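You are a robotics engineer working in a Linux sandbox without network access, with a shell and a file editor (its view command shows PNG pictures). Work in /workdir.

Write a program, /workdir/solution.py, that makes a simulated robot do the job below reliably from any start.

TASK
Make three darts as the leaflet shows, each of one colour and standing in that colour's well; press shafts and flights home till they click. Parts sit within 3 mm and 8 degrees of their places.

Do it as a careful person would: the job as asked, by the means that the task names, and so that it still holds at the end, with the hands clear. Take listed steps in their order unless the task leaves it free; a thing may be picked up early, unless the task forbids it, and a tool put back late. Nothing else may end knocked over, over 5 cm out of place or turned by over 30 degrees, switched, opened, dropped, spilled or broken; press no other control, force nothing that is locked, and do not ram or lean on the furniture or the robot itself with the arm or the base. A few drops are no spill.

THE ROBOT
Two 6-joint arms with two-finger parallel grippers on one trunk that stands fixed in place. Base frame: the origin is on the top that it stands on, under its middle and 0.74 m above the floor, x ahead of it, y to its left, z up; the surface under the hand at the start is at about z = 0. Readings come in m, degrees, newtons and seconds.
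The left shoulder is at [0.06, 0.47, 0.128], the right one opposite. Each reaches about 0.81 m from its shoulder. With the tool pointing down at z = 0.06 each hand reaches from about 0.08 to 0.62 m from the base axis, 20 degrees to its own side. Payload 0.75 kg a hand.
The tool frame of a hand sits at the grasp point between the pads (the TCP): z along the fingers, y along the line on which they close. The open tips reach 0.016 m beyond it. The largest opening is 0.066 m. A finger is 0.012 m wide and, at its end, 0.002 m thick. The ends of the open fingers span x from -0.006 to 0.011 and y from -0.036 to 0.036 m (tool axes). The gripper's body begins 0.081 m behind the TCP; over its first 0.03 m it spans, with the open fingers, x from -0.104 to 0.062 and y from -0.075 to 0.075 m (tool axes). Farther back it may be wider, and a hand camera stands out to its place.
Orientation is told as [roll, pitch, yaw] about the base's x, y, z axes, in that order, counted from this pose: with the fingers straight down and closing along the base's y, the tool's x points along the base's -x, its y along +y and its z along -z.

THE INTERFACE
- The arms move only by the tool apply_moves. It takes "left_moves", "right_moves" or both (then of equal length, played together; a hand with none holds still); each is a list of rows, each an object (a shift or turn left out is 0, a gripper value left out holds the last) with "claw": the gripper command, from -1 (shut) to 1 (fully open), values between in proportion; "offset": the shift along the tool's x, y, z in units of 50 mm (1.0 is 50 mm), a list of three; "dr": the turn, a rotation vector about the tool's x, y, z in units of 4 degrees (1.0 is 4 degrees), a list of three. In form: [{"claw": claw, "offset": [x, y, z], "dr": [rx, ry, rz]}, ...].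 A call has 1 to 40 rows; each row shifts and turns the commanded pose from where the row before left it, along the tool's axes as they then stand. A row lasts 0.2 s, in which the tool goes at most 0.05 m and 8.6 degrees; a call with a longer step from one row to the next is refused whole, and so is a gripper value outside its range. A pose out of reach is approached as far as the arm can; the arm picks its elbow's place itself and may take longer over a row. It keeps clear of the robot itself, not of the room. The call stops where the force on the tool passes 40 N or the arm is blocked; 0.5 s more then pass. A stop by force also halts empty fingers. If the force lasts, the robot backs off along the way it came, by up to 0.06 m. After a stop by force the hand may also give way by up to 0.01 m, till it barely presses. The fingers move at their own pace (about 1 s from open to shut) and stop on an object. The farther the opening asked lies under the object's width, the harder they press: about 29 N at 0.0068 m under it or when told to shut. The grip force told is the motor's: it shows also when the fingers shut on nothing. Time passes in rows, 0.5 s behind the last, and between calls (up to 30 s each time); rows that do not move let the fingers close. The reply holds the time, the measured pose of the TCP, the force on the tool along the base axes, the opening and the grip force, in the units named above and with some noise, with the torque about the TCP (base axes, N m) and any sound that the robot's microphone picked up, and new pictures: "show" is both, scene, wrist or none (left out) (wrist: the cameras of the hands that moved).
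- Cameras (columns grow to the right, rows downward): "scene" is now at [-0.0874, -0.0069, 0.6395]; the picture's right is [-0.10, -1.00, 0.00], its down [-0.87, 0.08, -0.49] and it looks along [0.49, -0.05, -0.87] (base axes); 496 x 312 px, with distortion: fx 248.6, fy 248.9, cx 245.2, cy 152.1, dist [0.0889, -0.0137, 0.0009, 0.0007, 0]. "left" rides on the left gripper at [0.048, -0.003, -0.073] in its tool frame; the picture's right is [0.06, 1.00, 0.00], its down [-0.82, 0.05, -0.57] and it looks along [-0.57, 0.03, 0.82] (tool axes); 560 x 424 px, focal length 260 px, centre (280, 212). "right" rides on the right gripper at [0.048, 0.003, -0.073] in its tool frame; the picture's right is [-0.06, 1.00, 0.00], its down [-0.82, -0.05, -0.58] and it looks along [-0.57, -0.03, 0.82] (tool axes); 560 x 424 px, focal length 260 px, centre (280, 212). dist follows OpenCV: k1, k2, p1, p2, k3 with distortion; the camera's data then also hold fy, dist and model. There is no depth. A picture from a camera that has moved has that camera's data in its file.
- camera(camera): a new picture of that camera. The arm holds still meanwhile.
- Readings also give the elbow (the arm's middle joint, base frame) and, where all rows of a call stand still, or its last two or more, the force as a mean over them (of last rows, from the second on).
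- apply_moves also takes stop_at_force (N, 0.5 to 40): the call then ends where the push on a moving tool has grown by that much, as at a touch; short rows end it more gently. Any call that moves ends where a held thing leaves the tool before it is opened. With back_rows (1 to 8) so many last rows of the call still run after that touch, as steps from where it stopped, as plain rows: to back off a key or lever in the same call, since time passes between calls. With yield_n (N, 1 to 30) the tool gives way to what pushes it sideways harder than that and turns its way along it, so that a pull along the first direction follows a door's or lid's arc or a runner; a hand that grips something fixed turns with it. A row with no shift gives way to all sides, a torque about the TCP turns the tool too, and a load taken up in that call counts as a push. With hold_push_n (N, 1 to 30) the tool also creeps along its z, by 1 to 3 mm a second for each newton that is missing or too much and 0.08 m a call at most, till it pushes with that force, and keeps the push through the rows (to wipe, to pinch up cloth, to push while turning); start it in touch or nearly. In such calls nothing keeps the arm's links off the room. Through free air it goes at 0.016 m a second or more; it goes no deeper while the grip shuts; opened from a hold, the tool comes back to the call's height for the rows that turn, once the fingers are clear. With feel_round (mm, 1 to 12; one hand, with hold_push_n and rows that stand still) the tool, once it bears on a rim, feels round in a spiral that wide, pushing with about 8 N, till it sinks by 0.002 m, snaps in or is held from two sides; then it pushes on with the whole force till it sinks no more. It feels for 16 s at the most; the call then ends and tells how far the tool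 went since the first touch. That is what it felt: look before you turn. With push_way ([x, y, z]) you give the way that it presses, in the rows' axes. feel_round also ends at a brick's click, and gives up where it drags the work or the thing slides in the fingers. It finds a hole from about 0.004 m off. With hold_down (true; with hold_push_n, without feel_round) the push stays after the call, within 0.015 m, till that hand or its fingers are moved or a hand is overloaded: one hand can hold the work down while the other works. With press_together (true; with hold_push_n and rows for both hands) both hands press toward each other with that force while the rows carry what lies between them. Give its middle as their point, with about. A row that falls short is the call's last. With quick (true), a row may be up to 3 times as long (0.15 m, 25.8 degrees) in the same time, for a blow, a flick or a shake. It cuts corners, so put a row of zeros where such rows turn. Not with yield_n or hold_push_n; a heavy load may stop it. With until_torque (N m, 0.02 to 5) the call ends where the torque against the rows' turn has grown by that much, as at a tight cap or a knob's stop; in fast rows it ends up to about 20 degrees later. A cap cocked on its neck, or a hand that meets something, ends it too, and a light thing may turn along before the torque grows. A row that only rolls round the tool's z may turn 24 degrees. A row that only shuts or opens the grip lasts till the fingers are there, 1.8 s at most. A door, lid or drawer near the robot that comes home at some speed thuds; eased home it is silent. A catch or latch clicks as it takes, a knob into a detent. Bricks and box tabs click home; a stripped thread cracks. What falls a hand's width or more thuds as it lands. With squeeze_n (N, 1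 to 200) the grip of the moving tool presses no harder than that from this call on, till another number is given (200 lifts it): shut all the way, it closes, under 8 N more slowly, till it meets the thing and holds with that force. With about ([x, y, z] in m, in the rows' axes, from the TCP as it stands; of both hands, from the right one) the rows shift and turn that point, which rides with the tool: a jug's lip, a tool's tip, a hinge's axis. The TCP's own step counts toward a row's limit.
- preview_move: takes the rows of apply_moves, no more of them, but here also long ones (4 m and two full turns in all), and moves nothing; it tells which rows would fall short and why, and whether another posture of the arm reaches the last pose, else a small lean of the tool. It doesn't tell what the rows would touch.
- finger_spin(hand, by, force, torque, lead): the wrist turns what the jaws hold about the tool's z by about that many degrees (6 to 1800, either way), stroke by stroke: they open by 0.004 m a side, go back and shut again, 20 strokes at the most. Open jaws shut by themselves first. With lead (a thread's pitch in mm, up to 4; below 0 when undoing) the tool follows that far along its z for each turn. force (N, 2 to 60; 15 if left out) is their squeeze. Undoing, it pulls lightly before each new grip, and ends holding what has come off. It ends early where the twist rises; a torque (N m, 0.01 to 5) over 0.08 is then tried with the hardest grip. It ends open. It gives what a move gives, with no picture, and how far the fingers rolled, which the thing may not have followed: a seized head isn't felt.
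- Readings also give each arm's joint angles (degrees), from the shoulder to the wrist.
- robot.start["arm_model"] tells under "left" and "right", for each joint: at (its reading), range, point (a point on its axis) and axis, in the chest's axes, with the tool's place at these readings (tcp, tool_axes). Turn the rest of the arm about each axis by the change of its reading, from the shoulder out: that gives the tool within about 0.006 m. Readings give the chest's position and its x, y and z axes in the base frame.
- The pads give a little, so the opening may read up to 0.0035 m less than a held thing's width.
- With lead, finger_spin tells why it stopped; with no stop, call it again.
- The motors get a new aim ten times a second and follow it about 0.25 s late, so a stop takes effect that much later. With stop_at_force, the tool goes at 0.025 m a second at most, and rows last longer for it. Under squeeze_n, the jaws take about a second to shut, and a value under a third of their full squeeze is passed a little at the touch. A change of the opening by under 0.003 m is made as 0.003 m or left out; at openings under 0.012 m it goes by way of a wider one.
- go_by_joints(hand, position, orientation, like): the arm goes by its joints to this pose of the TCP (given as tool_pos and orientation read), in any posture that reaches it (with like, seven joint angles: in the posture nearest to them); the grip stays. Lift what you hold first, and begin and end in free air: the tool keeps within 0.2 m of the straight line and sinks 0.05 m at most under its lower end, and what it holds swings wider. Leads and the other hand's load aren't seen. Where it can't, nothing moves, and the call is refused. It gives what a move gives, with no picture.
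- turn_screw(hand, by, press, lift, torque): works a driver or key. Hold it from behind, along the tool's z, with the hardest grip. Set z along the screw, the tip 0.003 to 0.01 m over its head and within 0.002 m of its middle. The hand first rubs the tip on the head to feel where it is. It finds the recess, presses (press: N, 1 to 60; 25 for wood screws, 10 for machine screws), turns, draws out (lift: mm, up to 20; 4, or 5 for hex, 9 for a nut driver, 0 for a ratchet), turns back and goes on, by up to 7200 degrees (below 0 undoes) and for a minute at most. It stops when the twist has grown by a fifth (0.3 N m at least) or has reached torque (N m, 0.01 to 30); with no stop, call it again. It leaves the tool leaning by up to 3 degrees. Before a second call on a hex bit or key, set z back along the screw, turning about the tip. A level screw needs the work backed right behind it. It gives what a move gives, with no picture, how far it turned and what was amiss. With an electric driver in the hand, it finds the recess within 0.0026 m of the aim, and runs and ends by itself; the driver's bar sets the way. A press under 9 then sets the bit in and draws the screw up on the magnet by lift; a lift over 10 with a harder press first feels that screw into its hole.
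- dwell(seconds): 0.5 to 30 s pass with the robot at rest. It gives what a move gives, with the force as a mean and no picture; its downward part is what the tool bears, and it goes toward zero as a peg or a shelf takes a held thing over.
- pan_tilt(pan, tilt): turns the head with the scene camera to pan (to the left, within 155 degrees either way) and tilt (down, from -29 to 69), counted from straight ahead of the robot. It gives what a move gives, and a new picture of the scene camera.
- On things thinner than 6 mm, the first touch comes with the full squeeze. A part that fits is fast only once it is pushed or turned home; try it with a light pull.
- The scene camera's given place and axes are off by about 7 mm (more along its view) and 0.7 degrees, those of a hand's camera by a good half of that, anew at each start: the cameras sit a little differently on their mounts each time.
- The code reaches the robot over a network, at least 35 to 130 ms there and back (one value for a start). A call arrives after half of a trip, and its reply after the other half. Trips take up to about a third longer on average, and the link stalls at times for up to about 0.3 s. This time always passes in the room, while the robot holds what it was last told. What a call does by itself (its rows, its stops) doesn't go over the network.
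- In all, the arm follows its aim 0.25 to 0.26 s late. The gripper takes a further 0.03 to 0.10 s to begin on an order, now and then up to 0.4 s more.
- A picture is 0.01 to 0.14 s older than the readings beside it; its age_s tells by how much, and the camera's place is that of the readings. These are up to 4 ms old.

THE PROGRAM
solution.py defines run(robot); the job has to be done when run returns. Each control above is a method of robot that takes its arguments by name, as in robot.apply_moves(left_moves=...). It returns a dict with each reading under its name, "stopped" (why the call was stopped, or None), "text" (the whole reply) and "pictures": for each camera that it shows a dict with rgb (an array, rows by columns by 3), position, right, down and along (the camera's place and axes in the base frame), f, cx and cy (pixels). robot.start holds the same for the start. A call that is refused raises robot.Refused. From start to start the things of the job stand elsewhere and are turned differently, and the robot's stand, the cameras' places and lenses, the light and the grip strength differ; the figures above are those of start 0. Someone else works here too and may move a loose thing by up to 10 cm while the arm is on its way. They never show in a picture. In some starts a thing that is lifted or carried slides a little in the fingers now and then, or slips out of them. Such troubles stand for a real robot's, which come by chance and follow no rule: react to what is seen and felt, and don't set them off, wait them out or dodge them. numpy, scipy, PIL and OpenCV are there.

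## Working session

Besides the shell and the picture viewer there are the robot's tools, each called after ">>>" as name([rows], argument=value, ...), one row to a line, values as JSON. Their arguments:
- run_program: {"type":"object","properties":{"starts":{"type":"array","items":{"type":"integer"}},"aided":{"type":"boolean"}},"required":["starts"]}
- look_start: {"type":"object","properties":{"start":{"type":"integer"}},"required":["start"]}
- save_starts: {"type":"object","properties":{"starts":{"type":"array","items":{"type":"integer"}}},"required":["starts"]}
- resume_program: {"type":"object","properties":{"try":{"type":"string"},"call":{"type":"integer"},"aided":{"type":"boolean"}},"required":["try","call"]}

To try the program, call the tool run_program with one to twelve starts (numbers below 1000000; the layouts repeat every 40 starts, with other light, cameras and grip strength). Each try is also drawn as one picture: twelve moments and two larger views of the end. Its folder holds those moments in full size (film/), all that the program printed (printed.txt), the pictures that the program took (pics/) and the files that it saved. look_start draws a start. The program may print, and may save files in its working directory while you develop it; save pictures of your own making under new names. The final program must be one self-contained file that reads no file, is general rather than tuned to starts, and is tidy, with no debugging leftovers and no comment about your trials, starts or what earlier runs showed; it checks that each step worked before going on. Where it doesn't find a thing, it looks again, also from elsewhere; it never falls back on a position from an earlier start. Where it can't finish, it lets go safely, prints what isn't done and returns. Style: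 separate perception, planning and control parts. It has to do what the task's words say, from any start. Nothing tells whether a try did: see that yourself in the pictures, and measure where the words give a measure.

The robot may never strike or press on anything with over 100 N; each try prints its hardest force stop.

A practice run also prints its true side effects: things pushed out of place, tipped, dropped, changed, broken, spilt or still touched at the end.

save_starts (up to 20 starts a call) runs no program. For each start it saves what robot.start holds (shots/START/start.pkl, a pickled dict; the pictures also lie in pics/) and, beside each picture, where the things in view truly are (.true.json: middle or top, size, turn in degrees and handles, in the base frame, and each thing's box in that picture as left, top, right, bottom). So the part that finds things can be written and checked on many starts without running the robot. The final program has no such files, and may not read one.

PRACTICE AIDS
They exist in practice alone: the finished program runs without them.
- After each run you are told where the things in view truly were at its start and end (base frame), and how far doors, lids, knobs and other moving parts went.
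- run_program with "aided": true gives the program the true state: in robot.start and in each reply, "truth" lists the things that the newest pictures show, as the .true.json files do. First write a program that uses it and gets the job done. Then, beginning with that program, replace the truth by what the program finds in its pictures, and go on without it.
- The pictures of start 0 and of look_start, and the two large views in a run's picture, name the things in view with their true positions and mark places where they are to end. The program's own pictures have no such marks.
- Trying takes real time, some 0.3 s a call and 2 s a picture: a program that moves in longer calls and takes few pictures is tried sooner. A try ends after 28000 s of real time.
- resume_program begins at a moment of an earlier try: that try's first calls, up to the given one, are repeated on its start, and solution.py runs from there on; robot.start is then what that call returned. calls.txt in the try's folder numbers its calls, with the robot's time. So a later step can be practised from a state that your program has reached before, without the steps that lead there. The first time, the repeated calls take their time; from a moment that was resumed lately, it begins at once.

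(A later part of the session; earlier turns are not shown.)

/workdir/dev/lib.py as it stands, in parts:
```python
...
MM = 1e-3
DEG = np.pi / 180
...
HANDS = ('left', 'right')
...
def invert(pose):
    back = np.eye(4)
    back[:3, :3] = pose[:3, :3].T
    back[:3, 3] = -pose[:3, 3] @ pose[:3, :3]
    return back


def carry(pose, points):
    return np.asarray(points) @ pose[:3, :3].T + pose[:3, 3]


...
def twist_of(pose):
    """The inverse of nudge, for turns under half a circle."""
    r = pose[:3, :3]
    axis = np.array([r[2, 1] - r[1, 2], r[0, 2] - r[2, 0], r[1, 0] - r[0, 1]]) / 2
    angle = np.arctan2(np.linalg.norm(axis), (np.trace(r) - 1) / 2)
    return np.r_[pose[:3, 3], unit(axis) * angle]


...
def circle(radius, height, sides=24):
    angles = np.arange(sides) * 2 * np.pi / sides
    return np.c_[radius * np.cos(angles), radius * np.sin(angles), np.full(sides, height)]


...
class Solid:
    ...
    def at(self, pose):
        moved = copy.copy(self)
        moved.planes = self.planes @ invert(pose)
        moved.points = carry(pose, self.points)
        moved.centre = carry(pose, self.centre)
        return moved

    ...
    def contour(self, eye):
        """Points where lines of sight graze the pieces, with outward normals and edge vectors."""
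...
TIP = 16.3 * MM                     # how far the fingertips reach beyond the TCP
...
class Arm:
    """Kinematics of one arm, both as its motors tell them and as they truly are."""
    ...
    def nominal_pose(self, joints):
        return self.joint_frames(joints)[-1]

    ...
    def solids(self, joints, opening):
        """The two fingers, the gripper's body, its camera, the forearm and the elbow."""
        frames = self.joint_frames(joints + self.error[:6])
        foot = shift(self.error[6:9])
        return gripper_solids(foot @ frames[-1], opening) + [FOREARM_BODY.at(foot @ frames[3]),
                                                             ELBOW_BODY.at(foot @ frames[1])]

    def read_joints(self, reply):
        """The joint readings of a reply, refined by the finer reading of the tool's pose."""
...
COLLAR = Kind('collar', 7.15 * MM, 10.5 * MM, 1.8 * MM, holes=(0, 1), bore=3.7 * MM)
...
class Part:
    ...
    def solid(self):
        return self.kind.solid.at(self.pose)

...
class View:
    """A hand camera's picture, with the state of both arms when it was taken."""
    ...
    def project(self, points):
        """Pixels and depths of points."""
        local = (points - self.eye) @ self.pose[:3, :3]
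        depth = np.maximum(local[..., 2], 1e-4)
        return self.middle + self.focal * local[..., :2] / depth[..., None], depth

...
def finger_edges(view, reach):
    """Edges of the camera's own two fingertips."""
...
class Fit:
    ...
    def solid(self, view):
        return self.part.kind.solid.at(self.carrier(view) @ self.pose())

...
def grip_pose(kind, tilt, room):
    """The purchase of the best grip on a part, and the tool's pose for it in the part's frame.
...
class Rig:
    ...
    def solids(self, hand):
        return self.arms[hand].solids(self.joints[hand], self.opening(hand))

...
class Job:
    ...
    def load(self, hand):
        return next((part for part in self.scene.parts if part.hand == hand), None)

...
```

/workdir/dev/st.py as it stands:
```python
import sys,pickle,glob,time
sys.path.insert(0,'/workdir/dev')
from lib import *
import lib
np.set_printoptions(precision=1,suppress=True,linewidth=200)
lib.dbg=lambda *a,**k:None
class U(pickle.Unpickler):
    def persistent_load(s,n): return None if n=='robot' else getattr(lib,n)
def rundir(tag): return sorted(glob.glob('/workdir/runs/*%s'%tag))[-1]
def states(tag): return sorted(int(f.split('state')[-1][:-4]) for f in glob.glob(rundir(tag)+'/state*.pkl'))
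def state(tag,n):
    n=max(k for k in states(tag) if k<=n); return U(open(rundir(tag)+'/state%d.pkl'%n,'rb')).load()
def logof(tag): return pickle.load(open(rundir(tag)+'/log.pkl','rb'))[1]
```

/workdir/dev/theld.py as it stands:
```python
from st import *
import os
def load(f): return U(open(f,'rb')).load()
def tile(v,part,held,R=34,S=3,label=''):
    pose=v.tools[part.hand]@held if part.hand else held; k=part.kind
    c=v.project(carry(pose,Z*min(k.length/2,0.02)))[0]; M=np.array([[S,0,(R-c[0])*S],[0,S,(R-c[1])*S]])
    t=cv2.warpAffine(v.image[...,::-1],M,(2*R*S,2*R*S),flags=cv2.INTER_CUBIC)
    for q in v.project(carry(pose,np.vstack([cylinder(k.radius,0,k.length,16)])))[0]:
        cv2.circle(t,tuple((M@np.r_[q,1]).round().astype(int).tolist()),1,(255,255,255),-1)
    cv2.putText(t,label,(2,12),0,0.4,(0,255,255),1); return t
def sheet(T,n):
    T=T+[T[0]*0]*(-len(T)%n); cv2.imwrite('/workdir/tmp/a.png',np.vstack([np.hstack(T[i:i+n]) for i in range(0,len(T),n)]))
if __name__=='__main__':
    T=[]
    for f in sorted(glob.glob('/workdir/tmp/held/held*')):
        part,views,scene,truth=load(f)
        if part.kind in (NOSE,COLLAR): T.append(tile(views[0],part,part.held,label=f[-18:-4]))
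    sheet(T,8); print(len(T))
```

```bash
cd /workdir && cat dev/theld2.py | head -60; cat > dev/th3.py <<'E'
from st import *
import cv2
tag='032_start12'
job,part,goal,station=state(tag,369); log=logof(tag)
r=log[355][2]
views=[View(r,h,job.arms,job.rig.gains[h]) for h in ('right','left')]
print('held end',part.held[:3,3]/MM, part.held[:3,2])
# nominal
t,g=grip_pose(COLLAR,0.0,0.0015)
nom=invert(g); print('nominal',nom[:3,3]/MM)
def draw(v,held,R=45,S=6):
    pose=v.tools['right']@held
    c=v.project(carry(v.tools['right'],Z*TIP))[0]
    M=np.array([[S,0,(R-c[0])*S],[0,S,(R-c[1])*S]])
    t=cv2.warpAffine(v.image[...,::-1],M,(2*R*S,2*R*S),flags=cv2.INTER_CUBIC)
    for so,col in [(COLLAR.solid.at(pose),(255,255,255)),(COLLAR.rims[1].at(pose),(0,0,255)),(COLLAR.mouths[1].at(pose),(255,0,0))]+[(s,(0,255,0)) for s in job.arms['right'].solids(v.joints['right'],v.openings['right'])[:2]]:
        for q in v.project(so.contour(v.eye)[0])[0]:
            x,y=(M@np.r_[q,1]).round().astype(int)
            cv2.circle(t,(int(x),int(y)),1,col,-1)
    return t
T=[draw(views[0],part.held),draw(views[0],nom),draw(views[1],nom,R=27,S=10)]
cv2.imwrite('/workdir/tmp/a.png',np.hstack(T))
print(job.arms['right'].__dict__.keys())
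E
dev/py dev/th3.py
```

```text
from theld import *
kinds=[getattr(lib,k) for k in sys.argv[1].split(',')]; E=[]; out=[]
lib.dbg=lambda *a,**k: out.append(a)
for f in sorted(glob.glob('/workdir/tmp/held/held*')):
    part,views,scene,truth=load(f)
    if part.kind.name not in [k.name for k in kinds] or any(s in f for s in ('start0_041','start0_0207','start3_0266')): continue
    h0=part.held.copy(); tool=views[0].tools[part.hand]
    T=[t for t in truth if part.kind.name in t['name'] and part.colour in t['name']]
    T=min(T,key=lambda t:np.linalg.norm(np.array(t['centre'])-tool[:3,3]))['tilt'] if T else -1
    t0=time.time(); out.clear(); ok=measure_held(part,views,scene); ref=part.held; out.append(purchase(part.kind,ref)/MM)
    print(f[-18:-4],part.kind.name[0],'first %.2f %.2f best %.2f %.2f n%d'%(out[0][1:]+out[1][1:]),'tilt %.1f/%d'%(angle_between((tool@ref)[:3,2],Z)/DEG,min(T,180-T)),(carry(ref,Z*part.kind.lowest_grip)-carry(h0,Z*part.kind.lowest_grip))/MM,'%.1fs'%(time.time()-t0),"P%.1f"%out[-1],end=" |")
    if len(sys.argv)>2:
      for sw,sx,sz in ((7,0,0),(-7,0,0),(14,0,0),(-25,0,0),(0,0,6),(0,-6,0),(10,4,-4)):
        part.held=ref; part.held=slipped(part,np.array([sx,0,sz])*MM,sw*DEG,0)
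        ok=measure_held(part,views,scene)
        e=(abs(twist_of(part.held@invert(ref))[4]/DEG),np.linalg.norm((part.held-ref)[:3,3])/MM); E.append(e)
        print(' %.0f/%.1f%s'%(e+('' if ok else '!',)),end='')
    print()
if E: E=np.array(E); print('rms swing %.1f, >4deg %.2f, >1.5mm %.2f'%(np.sqrt((E[:,0]**2).mean()),(E[:,0]>4).mean(),(E[:,1]>1.5).mean()))
held end [ 4.8 -1.4 11.2] [-0.  0. -1.]
nominal [ 2.7  0.  18.1]
dict_keys(['hand', 'side', 'shoulder', 'error', 'barred'])
```

View /workdir/tmp/a.png

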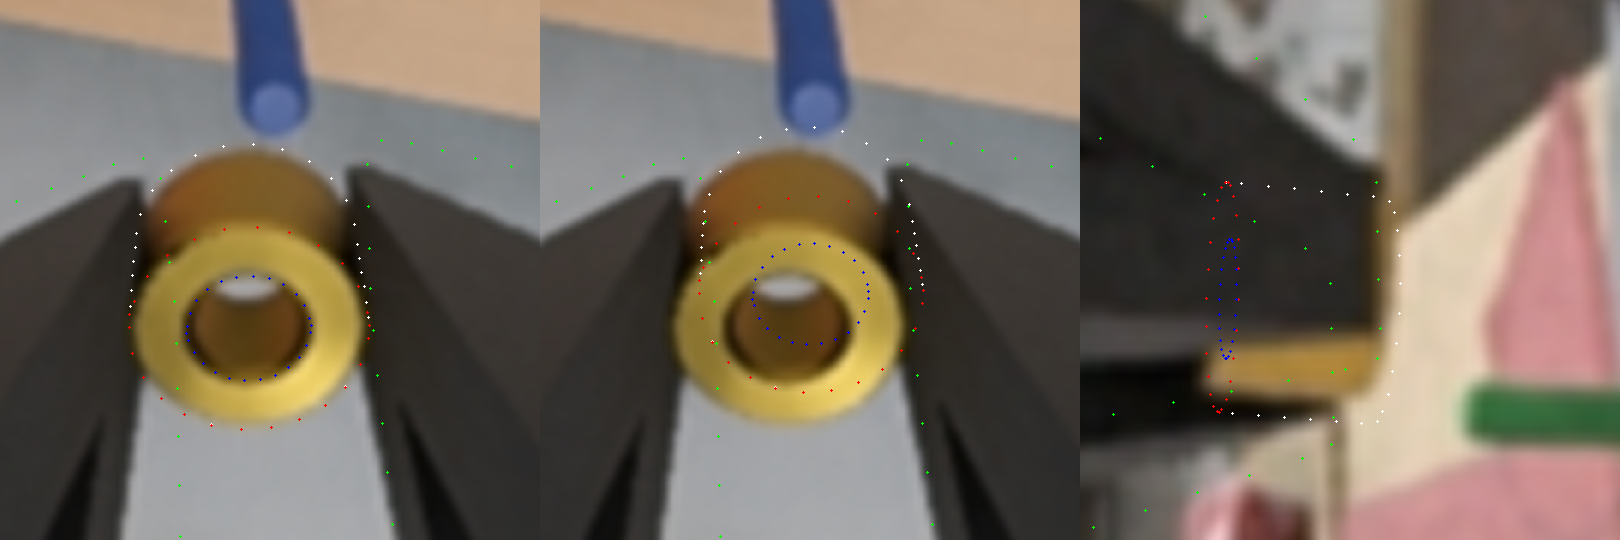

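```bash
cd /workdir && cat src/45_calibration.py && cat src/20_arm.py
```

```text
# =============================================================================
# Perception: the furniture, and the arms' calibration by it
# =============================================================================

def ring_pixels(view):
    """The middles of the stand's three painted rings in a picture, or None."""
    spots = [[], [], []]
    for colour, found in zip(COLOURS, spots):
        for blob in view.blobs(colour, least=30, level=0.1):
            outline = cv2.convexHull(blob.astype(np.int32))
            filled = cv2.moments(outline)
            if filled['m00'] > 0.9 * len(blob):
                pixel = np.array([filled['m10'], filled['m01']]) / filled['m00']
                middle = view.at_height(pixel, STAND_TOP)
                radii = [np.linalg.norm(view.at_height(rim, STAND_TOP) - middle) for rim in outline[:, 0]]
                if min(radii) > 0.45 * max(radii):
                    found.append((pixel, middle, np.mean(radii) / RING_RADIUS))
    spacing = np.linalg.norm(WELL_PLACES['red'])
    for trio in itertools.product(*spots):
        pixels, (red, blue, green), sizes = map(np.array, zip(*trio))
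        scale = np.linalg.norm(red - green) / (2 * spacing)
        if (0.6 < scale < 1.6 and np.abs(sizes / scale - 1).max() < 0.3
                and np.linalg.norm((red + green) / 2 - blue) < 0.15 * spacing * scale):
            return pixels
    return None


def stand_from_rings(view, pixels):
    red, blue, green = (view.at_height(pixel, STAND_TOP) for pixel in pixels)
    return flat_pose(*blue[:2], yaw_of(red - green) - 90 * DEG)


def ring_middles(view, stand, pixels):
    """Sets the rings' middles against the model's, in the form of edges."""
    points = np.repeat(carry(stand, np.array(list(WELL_PLACES.values())) + Z * STAND_TOP), 2, axis=0)
    normals = np.tile(np.eye(2), (3, 1))
    offsets = ((np.repeat(pixels, 2, axis=0) - view.project(points)[0]) * normals).sum(1)
    return Edges(normals, view.motion_rows(points, normals), np.full(6, 9.0), offsets, np.ones(6, bool))


def stand_edges(view, stand, reach, scene=None):
    """Edges of the stand's top and of its rings."""
    things = scene.things() if scene else []
    found = [find_edges(view, STAND.at(stand), 'wood', reach, hiders=things, floor=8 * MM)]
    for colour, place in WELL_PLACES.items():
        for ring in (RING, RING_HOLE):
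            found.append(find_edges(view, ring.at(stand @ shift(place)), colour, min(reach, 4),
                                    hollow=ring is RING_HOLE, hiders=things))
    return [edges for edges in found if edges]


def board_edges(view, board, reach, hiders):
    edges = find_edges(view, BOARD.at(board), 'wood', reach, hiders=hiders, floor=BOARD_TOP - 0.2 * MM)
    return [edges] if edges else []


def finger_edges(view, reach):
    """Edges of the camera's own two fingertips."""
    found = []
    for side in FINGERS:
        finger = view.tools[view.hand] @ shift(Y * side * view.openings[view.hand] / 2)
        corners = carry(finger, FINGERTIP_RIM * (1, side, 1))
        points = np.linspace(corners[:-1], corners[1:], 10)[2:-3].reshape(-1, 3)
        along = np.tile(unit(np.diff(view.project(corners)[0], axis=0)), (5, 1))
        normals = side * along[:, ::-1] * (-1, 1)
        offsets, seen = edge_offsets(view, view.project(points)[0], normals, 'dark', reach)
        found.append(Edges(normals, view.motion_rows(points, normals), np.full(15, 0.3), offsets, seen))
    return found


def adjust(arms, furniture, sightings, tolerance):
    """One joint correction of the arms' errors and the furniture's poses.

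    Each sighting is a view, the index of a piece of furniture (None for the
    camera's own fingers) and a list of edges.
    Returns the new poses and the share of the edges that they explain.
    """
    count = len(ARM_ERROR_SPREAD)
    views = list({id(view): view for view, _, _ in sightings}.values())
    first_view = 2 * count + 3 * len(furniture)
    spread = np.r_[ARM_ERROR_SPREAD, ARM_ERROR_SPREAD, [0.1] * 3 * len(furniture),
                   [0.1 * MM, 0.1 * MM, 0.1 * MM, 0.03 * DEG, 0.03 * DEG, 0.03 * DEG] * len(views)]
    state = np.zeros(len(spread))
    state[:2 * count] = np.concatenate([arms[hand].error for hand in HANDS])
    rows, offsets, weights = [], [], []
    for view, index, found in sightings:
        arm, back = arms[view.hand], invert(view.pose)
        motion = np.zeros((6, len(spread)))
        for k, probe in enumerate(np.eye(count) * 1e-6):
            if index is not None or k >= count - 6:
                moved = arm.camera_pose(view.joints[view.hand], view.reported, arm.error + probe)
                motion[:, HANDS.index(view.hand) * count + k] = -twist_of(moved @ back) / 1e-6
        if index is not None:
            motion[:, 2 * count + 3 * index + np.arange(3)] = twist_map(furniture[index])[:, (0, 1, 5)]
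            motion[:, first_view + 6 * views.index(view) + np.arange(6)] = twist_map(view.pose)
        for edges in found:
            rows.append(edges.rows[edges.found] @ motion)
            offsets.append(edges.offsets[edges.found])
            weights.append(edges.weights[edges.found])
    rows, offsets, weights = np.vstack(rows), np.concatenate(offsets), np.concatenate(weights)
    step, _ = robust_step(rows, offsets, weights, state, spread, tolerance)
    for i, hand in enumerate(HANDS):
        arms[hand].error += step[i * count:(i + 1) * count]
    moves = step[2 * count:first_view].reshape(-1, 3)
    explained = np.average(np.abs(offsets - rows @ step) < 2 * tolerance, weights=weights)
    return [pose @ flat_pose(*move) for pose, move in zip(furniture, moves)], explained


def find_boards(views, stand):
    """Finds a board on either side of the robot in a map of wood-coloured places."""
    cell = 4 * MM
    xs, ys = np.arange(-0.1, 0.75, cell), np.arange(-0.75, 0.75, cell)
    grid = np.stack([*np.meshgrid(xs, ys, indexing='ij'), np.full((len(xs), len(ys)), BOARD_TOP)], -1)
    votes, seen = np.zeros(grid.shape[:2]), np.zeros(grid.shape[:2])
    for view in views:
        pixels, depth = view.project(grid)
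        rgb = view.sample(np.clip(pixels, -9, 999))
        clear = view.frames(pixels) & (depth > 0.05) & (rgb.max(2) > 70)
        votes += clear * (2 * likeness('wood', rgb) - 1)
        seen += clear
    wood = (votes / np.maximum(seen, 1)).astype(np.float32)
    wood[STAND.at(stand).distance(grid.reshape(-1, 3)).reshape(wood.shape) < 0.015] = 0
    around = np.stack(np.meshgrid(*[np.arange(-55, 56) * cell] * 2, indexing='ij'), -1)
    best = {}
    for yaw in np.arange(-24, 25, 1.5) * DEG:
        beyond = (np.abs(around @ turn(Z * yaw)[:2, :2]) - BOARD_SIZE / 2).max(-1)
        kernel = np.where(np.abs(beyond) < 0.025, -np.sign(beyond), 0).astype(np.float32)
        match = cv2.filter2D(wood, -1, kernel, borderType=cv2.BORDER_CONSTANT)
        for side in (1, -1):
            scores = np.where(grid[..., 1] * side > 0.1, match, -np.inf)
            at = np.unravel_index(scores.argmax(), scores.shape)
            if side not in best or scores[at] > best[side][0]:
                best[side] = scores[at], flat_pose(*grid[at][:2], yaw)
    return [best[1][1], best[-1][1]]


def calibrate(arms, views):
    """Calibrates both arms by the stand and the boards; returns the scene, or None if they are not found."""
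    def settle(furniture, sightings, tolerance):
        furniture, explained = adjust(arms, furniture, sightings, tolerance)
        for view in views:
            view.place(arms)
        return furniture, explained

    rings = [(view, pixels) for view in views if (pixels := ring_pixels(view)) is not None]
    if {view.hand for view, _ in rings} != set(HANDS):
        return None
    guesses = [stand_from_rings(view, pixels) for view, pixels in rings]
    stand = min(guesses, key=lambda a: sum(np.linalg.norm(a - b) for b in guesses))
    rings = [ring for ring, guess in zip(rings, guesses) if np.linalg.norm((guess - stand)[:, 3]) < 0.16]
    for tolerance in (20, 6, 2):
        (stand,), _ = settle([stand], [(view, 0, [ring_middles(view, stand, pixels)])
                                       for view, pixels in rings], tolerance)
    for reach in (10, 5, 3):
        (stand,), _ = settle([stand], [(view, 0, stand_edges(view, stand, reach))
                                       for view, _ in rings], reach / 5)
    furniture = [stand] + find_boards(views, stand)
    for reach in (14, 8, 4, 3, 2):
        hiders = [STAND.at(furniture[0]), RACK.at(furniture[1])]
        sightings = [(view, 0, stand_edges(view, furniture[0], reach)) for view in views]
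        sightings += [(view, i, board_edges(view, furniture[i], reach, hiders))
                      for view in views for i in (1, 2)]
        sightings += [(view, None, finger_edges(view, reach)) for view in views]
        furniture, explained = settle(furniture, sightings, reach / 5)
    dbg('  explained', explained)
    return Scene(furniture[0], furniture[1:]) if explained > 0.75 else None


# =============================================================================
# The robot's arms
# =============================================================================

UPPER_ARM, FOREARM, HAND_LENGTH = np.hypot(0.3, 0.05955), 0.3, 0.1997
ELBOW_CRANK = np.arctan2(0.05955, 0.3)
# Usable joint ranges; the waist counts towards the robot's middle.
JOINT_LOW = np.array([-50, -60, 24, -150, 14, -166]) * DEG
JOINT_HIGH = np.array([75.5, 64, 152, 150, 119, 166]) * DEG
JOINT_SLACK = np.array([1, 4, 8, 15, 6, 7]) * DEG       # what a correction may use beyond them
STIFFNESS = np.array([41, 265, 227, 11, 37, 10.0])      # N m per radian
FULL_OPENING = 66 * MM
TIP = 16.3 * MM                     # how far the fingertips reach beyond the TCP
CAMERA_PLACE = np.array([48, 0, -73]) * MM

# How far an arm may be from its readings: six joint zeros, the place of its
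# foot, and the shift and turn of its camera on the mount.
ARM_ERROR_SPREAD = np.r_[np.array([1.5, 1, 1, 4, 4, 4]) * DEG, [5 * MM] * 3,
                         np.array([2.2, 2.2, 4.5]) * MM, [0.35 * DEG] * 3]


def partner(hand):
    return HANDS[1 - HANDS.index(hand)]


def finger_solid(side):
    """A finger with its gripping face in the plane y = 0."""
    sections = [box((-3.5, 9), (0, 2), (16.3,)), box((-8, 12), (0, 10), (0,)),
                box((-18, 17), (0, 21), (-20,)), box((-30, 25), (0, 29), (-43,)),
                box((-20, 15), (0, 29), (-70,))]
    return Solid(np.vstack(sections) * [1, side, 1])


FINGERS = {side: finger_solid(side) for side in (-1, 1)}
# The outline of a fingertip as the hand's camera sees it.
FINGERTIP_RIM = np.array([(11.4, 10, 0), (8.9, 0, 16.5), (-1.6, 0, 16.5), (-4.5, 0, 0)]) * MM
GRIPPER_BODY = Solid(box((-30, 20), (-75, 75), (-97, -70)),        # rail
                     box((-42, 25), (-37, 37), (-225, -97)),       # motor and wrist
                     box((-125, -42), (-25, 25), (-137, -92)),     # bracket
                     spacing=8 * MM)
CAMERA_BODY = Solid(box((20, 62), (-13, 13), (-95, -70)), spacing=8 * MM)
ELBOW_BODY = Solid(box((-22, 60), (-36, 36), (200, 322)), spacing=20 * MM)
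FOREARM_BODY = Solid(cylinder(0.04, -0.02, 0.32, sides=8), spacing=20 * MM)


def gripper_solids(tool, opening):
    fingers = [FINGERS[side].at(tool @ shift(Y * side * opening / 2)) for side in FINGERS]
    return fingers + [GRIPPER_BODY.at(tool), CAMERA_BODY.at(tool)]


def tool_turn(heading, tilt, roll=0.0):
    """Fingers tilted from straight down towards a heading; unrolled, the camera is below."""
    return turn(Z * heading) @ turn(Y * (np.pi - tilt)) @ turn(Z * roll)


class Arm:
    """Kinematics of one arm, both as its motors tell them and as they truly are."""

    def __init__(self, hand):
        self.hand = hand
        self.side = 1 if hand == 'left' else -1
        self.shoulder = np.array([0.06, 0.47 * self.side, 0.128])
        self.error = np.zeros(len(ARM_ERROR_SPREAD))
        self.barred = []        # postures to which it found no way

    def joint_frames(self, joints):
        """The nominal frame after each joint, and the tool's."""
        frames, frame = [], shift(self.shoulder)
        reaches = (0 * Z, 0 * Z, np.array([0.05955, 0, 0.3]), 0 * Z, FOREARM * Z, 0 * Z)
        for angle, axis, reach in zip(joints, (Z, Y, Y, Z, Y, Z), reaches):
            link = turn(axis * angle)
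            link[:3, 3] = reach
            frame = frame @ link
            frames.append(frame)
        return frames + [frame @ shift(Z * HAND_LENGTH)]

    def nominal_pose(self, joints):
        return self.joint_frames(joints)[-1]

    def nominal_joints(self, tool):
        """Elbow-up joint angles for a nominal tool pose, or None out of reach."""
        wrist = tool[:3, 3] - tool[:3, 2] * HAND_LENGTH - self.shoulder
        cosine = (wrist @ wrist - UPPER_ARM ** 2 - FOREARM ** 2) / (2 * UPPER_ARM * FOREARM)
        if abs(cosine) > 1:
            return None
        bend = np.arccos(cosine)
        waist = yaw_of(wrist)
        lean = (np.arctan2(np.hypot(*wrist[:2]), wrist[2])
                - np.arctan2(FOREARM * np.sin(bend), UPPER_ARM + FOREARM * cosine))
        rest = (turn(Z * waist) @ turn(Y * (lean + bend)))[:3, :3].T @ tool[:3, :3]
        return np.array([waist, lean - ELBOW_CRANK, bend + ELBOW_CRANK, yaw_of(rest[:, 2]),
                         np.arccos(np.clip(rest[2, 2], -1, 1)),
                         np.arctan2(rest[2, 1], -rest[2, 0])])

    def pose(self, joints, error=None):
        """Where the tool truly is at these joint readings."""
        error = self.error if error is None else error
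        return shift(error[6:9]) @ self.nominal_pose(joints + error[:6])

    def joints_for(self, tool, slack=0.0):
        """The joint readings that truly give a tool pose, or None where there are none."""
        joints = self.nominal_joints(shift(-self.error[6:9]) @ tool)
        if joints is None:
            return None
        joints -= self.error[:6]
        ranged = joints * (-self.side, 1, 1, 1, 1, 1)
        return joints if ((ranged > JOINT_LOW - slack) & (ranged < JOINT_HIGH + slack)).all() else None

    def camera_pose(self, joints, reported, error=None):
        """Where the hand camera truly is, given its reported pose."""
        error = self.error if error is None else error
        mount = invert(self.nominal_pose(joints)) @ reported
        return self.pose(joints, error) @ mount @ nudge(error[9:])

    def torques(self, joints, force, point):
        """The joint torques with which the arm exerts a force at a point."""
        frames = self.joint_frames(joints + self.error[:6])
        point = point - self.error[6:9]
        return np.array([frame[:3, column] @ np.cross(point - frame[:3, 3], force)
                         for frame, column in zip(frames, (2, 1, 1, 2, 1, 2))])

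    def solids(self, joints, opening):
        """The two fingers, the gripper's body, its camera, the forearm and the elbow."""
        frames = self.joint_frames(joints + self.error[:6])
        foot = shift(self.error[6:9])
        return gripper_solids(foot @ frames[-1], opening) + [FOREARM_BODY.at(foot @ frames[3]),
                                                             ELBOW_BODY.at(foot @ frames[1])]

    def read_joints(self, reply):
        """The joint readings of a reply, refined by the finer reading of the tool's pose."""
        roll, pitch, yaw = np.array(reply[self.hand + '_orientation']) * DEG
        tool = (shift(reply[self.hand + '_tool_pos']) @ turn(Z * yaw) @ turn(Y * pitch)
                @ turn(X * roll) @ turn(Y * np.pi))
        signs = np.array([-self.side, 1, 1, -self.side, 1, -self.side])
        coarse = np.delete(reply[self.hand + '_joint angles'], 2) * signs * DEG
        fine = self.nominal_joints(tool)
        return fine if fine is not None and np.abs(fine - coarse).max() < DEG else coarse
```

```bash
cd /workdir && cat > dev/th4.py <<'E'
from st import *
import cv2
def resid(v):
    E=finger_edges(v,8)
    n=np.vstack([e.normals[e.found] for e in E]); o=np.concatenate([e.offsets[e.found] for e in E])
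    side=np.concatenate([np.full(e.found.sum(),s) for e,s in zip(E,(-1,1))])
    if len(o)<12: return None
    A=np.c_[n,n[:,0]*side]; w=np.ones(len(o))
    for _ in range(6):
        x=np.linalg.lstsq(A*w[:,None],o*w,rcond=None)[0]; w=1/np.sqrt(1+((o-A@x)/0.5)**2)
    return np.r_[x,np.median(np.abs(o-A@x))]
for tag in sys.argv[1:]:
    log=logof(tag); S=states(tag)
    for h in HANDS:
        groups={'open':[],'mid':[],'held':[]}
        for i,(name,k,r) in enumerate(log):
            if h in (r.get('pictures') or {}) and i%2==0:
                job=state(tag,max(i,S[0]))[0] if not groups['open'] else job
                v=View(r,h,job.arms,job.rig.gains[h]); x=resid(v)
                if x is not None: groups['open' if v.openings[h]>0.06 else 'held' if r[h+'_grip_force']>10 else 'mid'].append(x)
        print(tag,h,'mount',job.arms[h].error[9:12]/MM,*['%s n%d %s sd%s'%(g,len(x),np.median(x,axis=0),np.std(x,axis=0)[:2]) for g,x in groups.items() if x])
E
dev/py dev/th4.py 032_start12 032_start11 032_start14 032_start15 032_start16 032_start17
```

```text
032_start12 left mount [-2.2 -0.6 -1.4] open n59 [-0.  -0.5  0.3  0.1] sd[1.1 1.2] mid n9 [-0.8 -0.4  0.3  0.3] sd[3.9 1.3] held n3 [-0.9 -0.4  2.2  0.2] sd[0.  0.2]
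032_start12 right mount [-1.  -0.6 -7.2] open n50 [-0.2  1.4  0.1  0.6] sd[3.  2.7] mid n9 [0.  2.  0.4 0.4] sd[2.2 2.7] held n15 [-4.8 -0.1  0.2  0.4] sd[0.5 1.4]
032_start11 left mount [ 1.3 -1.4  1.6] open n21 [ 0.4 -0.7  0.5  0.1] sd[1. 1.] mid n9 [1.7 0.5 0.3 0.3] sd[1.5 1.2] held n1 [-0.7  1.   1.5  0.2] sd[0. 0.]
032_start11 right mount [-1.7  0.   0.2] open n9 [-1.7  0.5 -0.7  0.2] sd[1.7 2.8] mid n4 [-4.  -0.7  0.5  0.3] sd[2.1 2.1] held n14 [-0.4 -3.4  1.   0.3] sd[3.2 2.3]
032_start14 left mount [ 0.2 -2.6  4.5] open n68 [ 0.3 -0.   0.1  0.1] sd[1.2 1.5] mid n5 [1.3 0.5 0.1 0.3] sd[0.9 1.1] held n3 [1.  0.  2.  0.2] sd[0.3 0.4]
032_start14 right mount [ 4.3  1.8 -8.1] open n77 [0.5 0.4 0.5 0.4] sd[2.9 2.1] mid n4 [-0.8  1.   0.1  0.5] sd[1.  1.4] held n8 [ 2.6 -1.4  0.8  0.3] sd[2.6 1.7]
032_start15 left mount [ 2.5 -3.8  1.1] open n15 [0.9 0.5 0.4 0.1] sd[2.4 1.2] mid n10 [-0.7 -1.   0.3  0.3] sd[0.7 1.7] held n2 [ 1.1  2.4 -1.3  0.3] sd[1.2 0.3]
032_start15 right mount [ 1.7  1.8 -3.4] open n15 [-0.8 -1.1  1.1  0.3] sd[2.2 1.6] mid n5 [0.7 1.9 0.4 0.4] sd[1.1 1.7] held n10 [ 3.2 -2.8  0.6  0.5] sd[2.5 1.7]
032_start16 left mount [ 2.1 -1.2  1.1] open n12 [-0.2 -0.8  0.   0.1] sd[0.6 0.9] mid n11 [ 0.4 -1.3  0.2  0.3] sd[0.7 1.2] held n3 [-0.6  0.1  0.9  0.2] sd[1.4 1.2]
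032_start16 right mount [-2.   3.3 -1.3] open n15 [-1.7 -0.2  0.2  0.3] sd[3.2 2. ] mid n5 [0.3 1.1 0.2 0.2] sd[1.9 1.8] held n4 [ 0.3 -0.7  0.8  0.2] sd[2.7 0.6]
032_start17 left mount [ 3.3 -1.3  1.2] open n32 [-0.4 -0.9  0.1  0.2] sd[4.6 2.1] mid n3 [-1.8 -0.8  0.4  0.3] sd[1.8 0.6] held n3 [-1.2  0.8  1.   0.2] sd[0.5 1.5]
032_start17 right mount [ 2.7  0.4 -4.6] open n20 [ 2.9 -0.4  1.2  0.2] sd[2.4 3.5] mid n12 [-1.3  0.1  0.7  0.3] sd[2.7 2.7] held n22 [ 3.   1.8 -0.1  0.6] sd[3.7 1.1]
```

```bash
cd /workdir && cat > dev/th5.py <<'E'
from st import *
import cv2
from th4 import resid
tag='032_start12'; h='right'
log=logof(tag); S=states(tag)
T=[]
for i,(name,k,r) in enumerate(log):
    if h in (r.get('pictures') or {}) and 200<i<480:
        job=state(tag,max(i,S[0]))[0]
        v=View(r,h,job.arms,job.rig.gains[h]); x=resid(v)
        m=invert(v.tools[h])@v.pose
        print(i+1,'%.1f'%(v.openings[h]/MM),'%.0f'%r[h+'_grip_force'],m[:3,3]/MM,twist_of(m)[3:]/DEG,x,v.joints[h]/DEG)
E
sed -i 's/^for tag in sys.argv\[1:\]:/for tag in sys.argv[1:] if __name__=="__main__" else []:/' dev/th4.py; dev/py dev/th5.py
```

```text
202 65.5 0 [ 52.4   1.5 -77.2] [-26.3 -28.5  91.2] [-5.6 -3.6 -3.7  0.3] [ 31.8  37.1  83.8  70.   87.  133.9]
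209 65.5 0 [ 52.6   1.9 -77.2] [-26.3 -28.6  91.2] [-5.1 -4.3 -3.8  0.4] [ 31.8  37.1  83.6  70.1  87.  133.9]
218 65.5 0 [ 52.4   1.6 -77.3] [-26.3 -28.5  91.3] [-5.5 -3.8 -3.8  0.2] [ 31.8  37.3  83.4  70.2  87.1 133.8]
221 65.5 0 [ 52.5   1.5 -77.3] [-26.3 -28.5  91.2] [-5.6 -4.  -3.5  0.2] [ 31.8  37.4  83.4  70.1  87.1 133.9]
248 65.5 0 [ 52.4   1.6 -77.4] [-26.2 -28.5  91.2] [-4.8 -3.6 -2.6  0.2] [ 37.9  44.9  67.9  73.2  84.1 143. ]
255 65.5 0 [ 52.6   1.7 -77. ] [-26.3 -28.6  91.2] [-5.6 -4.4 -3.6  0.3] [ 37.8  45.   67.7  73.3  83.9 142.9]
281 65.5 0 [ 53.4   3.1 -78.2] [-26.3 -28.5  91.3] [ 1.9 -0.8 -0.1  0.1] [ 75.5  -2.  120.   27.8  25.4  49.4]
288 65.5 0 [ 53.6   3.4 -78.2] [-26.3 -28.5  91.3] [ 2.5 -1.5  0.1  0.2] [ 75.5  -1.8 119.7  27.9  25.3  49.3]
294 65.5 0 [ 53.2   3.  -78. ] [-26.4 -28.5  91.3] [ 1.9 -0.1 -0.3  0.2] [ 75.5  -1.7 119.5  27.8  25.3  49.4]
309 28.5 0 [ 50.8   2.4 -77.6] [-26.3 -28.6  91.2] [ 0.   2.  -0.4  0.4] [ 40.7  51.1  53.1  47.4  82.  -97.4]
312 28.5 0 [ 51.3   2.2 -77.6] [-26.3 -28.6  91.2] [-1.1  2.   0.2  0.5] [ 44.4  52.9  56.1  47.7  75.4 -97.6]
319 14.1 26 [ 51.2   1.5 -77.9] [-26.3 -28.6  91.2] None [  44.7   23.6   71.3   41.1  104.7 -110.5]
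325 14.1 26 [ 51.3   1.8 -77.9] [-26.3 -28.6  91.3] None [  44.5   25.2   74.9   39.9  101.8 -113.1]
342 28.9 0 [ 53.4   3.5 -79. ] [-26.3 -28.5  91.3] [ 2.1 -2.5  0.7  0.3] [ -4.4 -10.3 135.2   3.1  54.  -14.4]
347 28.9 0 [ 53.4   3.4 -78.4] [-26.4 -28.5  91.3] None [ -4.1  -3.2 138.5   2.   43.6 -13.2]
356 13.7 25 [ 51.4   1.1 -78.9] [-26.2 -28.6  91.3] [-4.2  3.5  1.2  0.4] [  66.3   28.6   54.6    0.4   95.9 -121.9]
362 13.7 26 [ 51.5   0.9 -78.5] [-26.2 -28.6  91.2] [-4.8  3.1  1.2  0.4] [  64.9   26.9   61.9    3.3   90.3 -122.9]
369 13.3 26 [ 51.4   1.1 -78.8] [-26.2 -28.6  91.3] [-4.5  3.5  1.9  0.3] [  65.    27.8   60.7    3.4   91.2 -122.8]
386 28.1 0 [ 51.3   1.2 -78.4] [-26.3 -28.5  91.3] [-3.3  2.3  0.2  0.3] [  50.7   -7.7  136.5   22.1   66.  -134.1]
389 28.1 0 [ 51.2   0.9 -78.3] [-26.3 -28.6  91.3] [-4.3  4.1  0.4  0.3] [  53.3   -1.6  140.8   24.8   56.7 -135.4]
398 13.3 26 [ 52.2   3.7 -78.7] [-26.4 -28.6  91.3] [ 0.2 -0.3 -1.   0.6] [69.7 26.1 62.8 -2.4 67.4 16.4]
402 13.3 26 [ 52.    3.6 -78.2] [-26.4 -28.6  91.3] [3.1 1.4 1.7 0.2] [69.5 23.  71.7 -2.4 57.5 16.9]
460 65.9 0 [ 53.8   2.6 -78.9] [-26.3 -28.5  91.3] [-0.7 -2.3  1.4  1.1] [ 62.7   7.3  88.4   3.3 104.8  82.3]
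463 65.9 0 [ 53.1   1.3 -77.3] [-26.3 -28.5  91.3] [-4.4 -1.   0.8  0.3] [  6.3  12.7  86.4  43.5 108.5 110.3]
466 65.9 0 [ 52.8   3.6 -77.8] [-26.4 -28.6  91.3] [ 1.8 -1.2  0.6  1.2] [ 19.4  -9.2 112.7  42.8 101.9 -10.1]
469 65.9 0 [ 51.1   2.8 -78.1] [-26.3 -28.6  91.3] [-0.2  0.7 -0.8  0.4] [ 16.1  15.4  83.4  39.2  92.8 -96.3]
472 65.9 0 [ 51.5   3.3 -78.4] [-26.4 -28.7  91.3] [0.8 4.3 0.9 0.6] [ 10.6  -3.2  98.1   4.2  94.9 -79.2]
475 65.9 0 [ 51.2   2.9 -79. ] [-26.3 -28.6  91.3] [-0.2  2.4  0.1  0.6] [ 30.2  -2.   92.9  -6.1  96.9 -81. ]
478 65.9 0 [ 51.    2.6 -79.5] [-26.3 -28.7  91.2] [-1.1  3.8  0.2  0.8] [ 59.4  -3.7  98.5 -30.5  85.4 -57.3]
```

```bash
cd /workdir && cat > dev/th6.py <<'E'
from st import *
np.set_printoptions(precision=2)
for tag in sys.argv[1:]:
  log=logof(tag)
  for h in HANDS:
    arm=Arm(h); A=[];B=[];C=[];D=[];Rm=[]
    for i,(name,k,r) in enumerate(log):
        if h in (r.get('pictures') or {}):
            p=r['pictures'][h]; j=arm.read_joints(r); T=arm.nominal_pose(j)
            signs = np.array([-arm.side, 1, 1, -arm.side, 1, -arm.side]); co=np.delete(r[h + '_joint angles'], 2) * signs * DEG
            Tc=arm.nominal_pose(co)
            A.append(np.c_[T[:3,:3],np.eye(3)]); B.append(np.array(p['position'])-T[:3,3]); C.append(np.array(p['position'])-Tc[:3,3]); D.append(T[:3,3]-Tc[:3,3])
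            Rm.append(T[:3,:3].T@np.c_[p['right'],p['down'],p['along']])
    A=np.vstack(A)
    for nm,b in (('cam-tool',B),('cam-fk',C),('tool-fk',D)):
        b=np.concatenate(b); x=np.linalg.lstsq(A,b,rcond=None)[0]
        print(tag,h,nm,x/MM,'rms %.2f'%(np.std(b-A@x)/MM))
    print('   rot sd deg',np.std(Rm,axis=0).max()/DEG)
E
dev/py dev/th6.py 032_start12 032_start14 032_start17
```

```text
032_start12 left cam-tool [ 47.69  -2.88 -73.06  -0.6    0.3   -0.28] rms 0.16
032_start12 left cam-fk [ 47.63  -2.82 -73.01  -0.62   0.28  -0.25] rms 0.26
032_start12 left tool-fk [-0.06  0.06  0.05 -0.02 -0.02  0.03] rms 0.24
   rot sd deg 0.04989248168030889
032_start12 right cam-tool [ 47.73   2.88 -73.11  -1.1    1.13   0.07] rms 0.15
032_start12 right cam-fk [ 47.67   2.84 -73.05  -1.11   1.1    0.12] rms 0.25
032_start12 right tool-fk [-0.07 -0.04  0.06 -0.01 -0.03  0.06] rms 0.25
   rot sd deg 0.05186105643197476
032_start14 left cam-tool [ 47.72  -2.85 -73.1    0.5    0.27  -0.28] rms 0.15
032_start14 left cam-fk [ 47.61  -2.86 -73.01   0.49   0.28  -0.21] rms 0.24
032_start14 left tool-fk [-0.11 -0.    0.09 -0.01  0.01  0.07] rms 0.24
   rot sd deg 0.09606092714382856
032_start14 right cam-tool [ 47.72   2.85 -73.08   1.34   0.12   0.1 ] rms 0.16
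032_start14 right cam-fk [ 47.64   2.86 -73.05   1.35   0.11   0.12] rms 0.23
032_start14 right tool-fk [-0.09  0.01  0.03  0.02 -0.    0.02] rms 0.24
   rot sd deg 0.09208691266602441
032_start17 left cam-tool [ 47.73  -2.85 -73.04   0.8   -0.09  -0.34] rms 0.15
032_start17 left cam-fk [ 47.68  -2.83 -73.     0.83  -0.12  -0.33] rms 0.26
032_start17 left tool-fk [-0.05  0.02  0.04  0.03 -0.02  0.  ] rms 0.26
   rot sd deg 0.03875847657892866
032_start17 right cam-tool [ 47.71   2.85 -73.1    1.59  -1.01   0.12] rms 0.15
032_start17 right cam-fk [ 47.66   2.87 -73.05   1.57  -0.98   0.15] rms 0.26
032_start17 right tool-fk [-0.05  0.02  0.04 -0.02  0.03  0.03] rms 0.27
   rot sd deg 0.04520870627828403
```

```bash
cd /workdir && cat > dev/th7.py <<'E'
from st import *
np.set_printoptions(precision=2)
for tag in sys.argv[1:]:
  start,log=pickle.load(open(rundir(tag)+'/log.pkl','rb'))
  for h in HANDS:
    arm=Arm(h); A=[];B=[]; R0=None
    for i,(name,k,r) in enumerate([(0,0,start)]+log):
        if h in (r.get('pictures') or {}):
            p=r['pictures'][h]; j=arm.read_joints(r); T=arm.nominal_pose(j)
            M=np.eye(4); l,_,rr=np.linalg.svd(T[:3,:3].T@np.c_[p['right'],p['down'],p['along']]); M[:3,:3]=l@rr
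            if R0 is None: R0=M
            A.append(np.c_[np.eye(3),T[:3,:3].T]); B.append(twist_of(M@invert(R0))[3:])
    A=np.vstack(A); b=np.concatenate(B); x=np.linalg.lstsq(A,b,rcond=None)[0]
    print(tag,h,'R0',twist_of(R0)[3:]/DEG,x/DEG,'rms %.3f'%(np.std(b-A@x)/DEG),'f',p['f'],p['cx'],p['cy'],[k for k in p if k not in('rgb','position','right','down','along','f','cx','cy')])
E
dev/py dev/th7.py 032_start12 032_start14 032_start17 032_start11; grep -n "reported\|CAMERA_PLACE\|camera_pose" src/*.py dev/*.py | grep -v "^dev/lib" | cut -c1-140
```

```text
032_start12 left R0 [-28.13 -26.38  83.64] [ 0.07 -0.01  0.02  0.06 -0.04  0.01] rms 0.029 f 259.6 280.0 212.0 ['age_s']
032_start12 right R0 [-26.87 -28.52  90.23] [ 0.01 -0.01 -0.03  0.06 -0.03  0.  ] rms 0.030 f 259.6 280.0 212.0 ['age_s']
032_start14 left R0 [-28.05 -26.33  83.73] [ 0.07 -0.11 -0.06  0.11  0.09 -0.02] rms 0.030 f 259.6 280.0 212.0 ['age_s']
032_start14 right R0 [-26.88 -28.44  90.29] [ 0.09 -0.05 -0.05  0.11  0.1  -0.03] rms 0.029 f 259.6 280.0 212.0 ['age_s']
032_start17 left R0 [-28.07 -26.49  83.65] [-0.02  0.02 -0.03 -0.02 -0.04  0.  ] rms 0.030 f 259.6 280.0 212.0 ['age_s']
032_start17 right R0 [-26.84 -28.54  90.18] [-0.03 -0.01  0.02 -0.02 -0.04 -0.  ] rms 0.030 f 259.6 280.0 212.0 ['age_s']
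032_start11 left R0 [-28.02 -26.47  83.6 ] [-0.05 -0.01  0.01 -0.05  0.01 -0.03] rms 0.030 f 259.6 280.0 212.0 ['age_s']
032_start11 right R0 [-26.8  -28.61  90.17] [-0.1   0.01 -0.   -0.04  0.01 -0.04] rms 0.028 f 259.6 280.0 212.0 ['age_s']
src/20_arm.py:14:CAMERA_PLACE = np.array([48, 0, -73]) * MM
src/20_arm.py:109:    def camera_pose(self, joints, reported, error=None):
src/20_arm.py:110:        """Where the hand camera truly is, given its reported pose."""
src/20_arm.py:112:        mount = invert(self.nominal_pose(joints)) @ reported
src/40_pictures.py:49:        self.reported = shift(picture['position'])
src/40_pictures.py:50:        self.reported[:3, :3] = left @ right
src/40_pictures.py:60:        self.pose = arms[self.hand].camera_pose(self.joints[self.hand], self.reported)
src/45_calibration.py:91:                moved = arm.camera_pose(view.joints[view.hand], view.reported, arm.error + probe)
src/65_grips.py:305:            poses.append((camera[:3, 3], camera @ turn(Y * off_axis * DEG) @ shift(-CAMERA_PLACE)))
src/65_grips.py:354:        eye = carry(arm.pose(joints), CAMERA_PLACE)
dev/design.py:7:v=View(log[-1],'left',arms); mount=invert(v.tools['left'])@v.reported
dev/design.py:20:    v.joints['left']=q; v.reported=T@mount; v.place(arms); v.hands=v.hands[:2]
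dev/design.py:21:    B=invert(v.pose); Jc=np.array([twist_of(arm.camera_pose(q,v.reported,e*1e-6)@B)/1e-6 for e in np.eye(15)]).T
```

```bash
cd /workdir && cat dev/talign.py; cat dev/replay.py; cat dev/py; cat dev/build.sh; ls runs | tail -30 | tr '\n' ' '; du -sh runs; df -h /workdir | tail -1
```

```text
from st import *
import io,os
def load(f):
    blob,batches=U(open(f,'rb')).load()
    for _,views,_ in batches:
        for v in views:
            if v.hand=='right': v.hands=v.hands[-2:]+v.hands[:-2]
    return (*U(io.BytesIO(blob)).load(),batches)
if 'SET' in os.environ: exec(os.environ['SET'],lib.__dict__)
def single(view,fit,point,scene,other):
    """where a fitted part's point truly shows in one view: a shift across the line of sight"""
    pose=fit.carrier(view)@fit.pose(); d=unit(point-view.eye); side=unit(np.cross(Z,d)); up=np.cross(d,side)
    piv=shift(point); piv[:3,:3]=np.c_[side,up,d]; best=None
    for s in (-3,0,3):
        f=Fit(fit.part,shift(side*s*MM)@pose,piv,np.array([4*MM,4*MM,1e-6,1e-6,1e-6,1.5*DEG]))
        sc=copy.copy(scene); o=copy.copy(other.part); o.pose=other.carrier(view)@other.pose(); sc.parts=[p for p in scene.parts if p is not other.part]+[o]
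        refine([f],[view],sc,(4,3,2,2),wobble=0)
        m=sum(f.matched.values())
        if best is None or m>best[0]: best=(m,s*MM+f.state[0],f.support())
    return best,side
def test(f,verbose=False):
    part,target,scene,batches=load(f); al=Alignment(part,target,scene); R=[]
    for n,views,truth in batches:
        try: cov=al.add(views)
        except Setback as e: R.append(None); break
        end=carry(views[0].tools[part.hand],part.held[:3,3]); mouth=target.point(1); row=[]
        if verbose or n==batches[-1][0]:
          for v in views:
            a,side=single(v,al.fits[0],end,scene,al.fits[1]); b,_=single(v,al.fits[1],mouth,scene,al.fits[0])
            row.append(((a[1]-b[1])/MM if min(a[0],b[0])>6 and min(a[2],b[2])>0.5 else np.nan,a[0],b[0]))
        R.append((row,[x.support(views) for x in al.fits],np.sqrt(np.linalg.eigvalsh(cov))[1]/MM,(end-mouth)/MM))
        if verbose: print(n,np.array(row).ravel(),'sup %.2f %.2f sd %.1f'%(*R[-1][1],R[-1][2]),R[-1][3],al.fits[0].state[3:]/DEG)
    return R
if __name__=='__main__':
    if len(sys.argv)>1 and sys.argv[1]=='-v':
        for k in sys.argv[2:]: test(glob.glob('/workdir/tmp/align/*%s*'%k)[0],True)
        sys.exit()
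    for kind in ('nose','shaft','collar','flight'):
        E=[]; bad=[]
        for f in sorted(glob.glob('/workdir/tmp/align/*%s.pkl'%kind)):
            R=test(f); tag=f.split('start')[-1][:6]
            if R[-1] is None: bad.append(tag+'!'); continue
            row,sup,sd,off=R[-1]; E.append((row[0][0],row[1][0],*sup,sd))
            if np.nanmax(np.abs([row[0][0],row[1][0],0]))>0.9: bad.append('%s(%.1f,%.1f)'%(tag,row[0][0],row[1][0]))
        E=np.array(E); print(kind,len(E),'own n%d rms %.2f | watcher n%d rms %.2f | support %.2f %.2f sd %.2f'%(np.isfinite(E[:,0]).sum(),np.sqrt(np.nanmean(E[:,0]**2)),np.isfinite(E[:,1]).sum(),np.sqrt(np.nanmean(E[:,1]**2)),*E[:,2:].mean(0)),*bad)
"""Replays a logged try through the run's own (or the present) program."""
import os; os.environ['OMP_NUM_THREADS']='1'
import sys,pickle,types,numpy as np
np.set_printoptions(precision=1,suppress=True,linewidth=220)
class End(BaseException): pass
class Fake:
    class Refused(Exception): pass
    def __init__(s,d,upto=10**9): s.start,s.log=pickle.load(open(d+'/log.pkl','rb')); s.i=0; s.upto=min(upto,len(s.log))
    def __getattr__(s,name):
        def call(**k):
            if s.i>=s.upto: raise End()
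            n,a,r=s.log[s.i]; s.i+=1
            if n!=name: print('replay mismatch at',s.i,n,name); raise End()
            return r
        return call
def module(path):
    m=types.ModuleType('sol'); sys.modules['sol']=m; exec(compile(open(path).read(),path,'exec'),m.__dict__); return m
def replay(d,m=None,upto=10**9):
    m=m or module(d+'/solution.py'); f=Fake(d,upto); J=[]
    oi=m.Job.__init__
    def init(self,r): oi(self,r); J.append(self)
    m.Job.__init__=init; m.fake=f
    try: m._run(m._Proxy(f))
    except End: pass
    except Exception as e: print('ended:',repr(e))
    return m,J[0]
#!/bin/bash
PYTHONPATH=/workdir/dev:$PYTHONPATH exec python "$@"
#!/bin/bash
# builds dev/lib.py from the sources; with an argument also solution.py (optionally with an extra tail file)
cd /workdir; cat src/*.py > dev/lib.py
if [ "$1" = "sol" ]; then cat dev/lib.py $2 > solution.py; fi
026_start0 026_start2 026_start3 026_start6 027_start2 027_start3 027_start5 027_start6 028_start0 028_start2 028_start3 028_start5 028_start7 028_start8 029_start3 030_start3 031_start10 031_start11 031_start12 031_start13 031_start3 031_start9 032_start11 032_start12 032_start14 032_start15 032_start16 032_start17 032_start18 032_start19 24G	runs
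/dev/vda        252G   26G   56G  32% /
```

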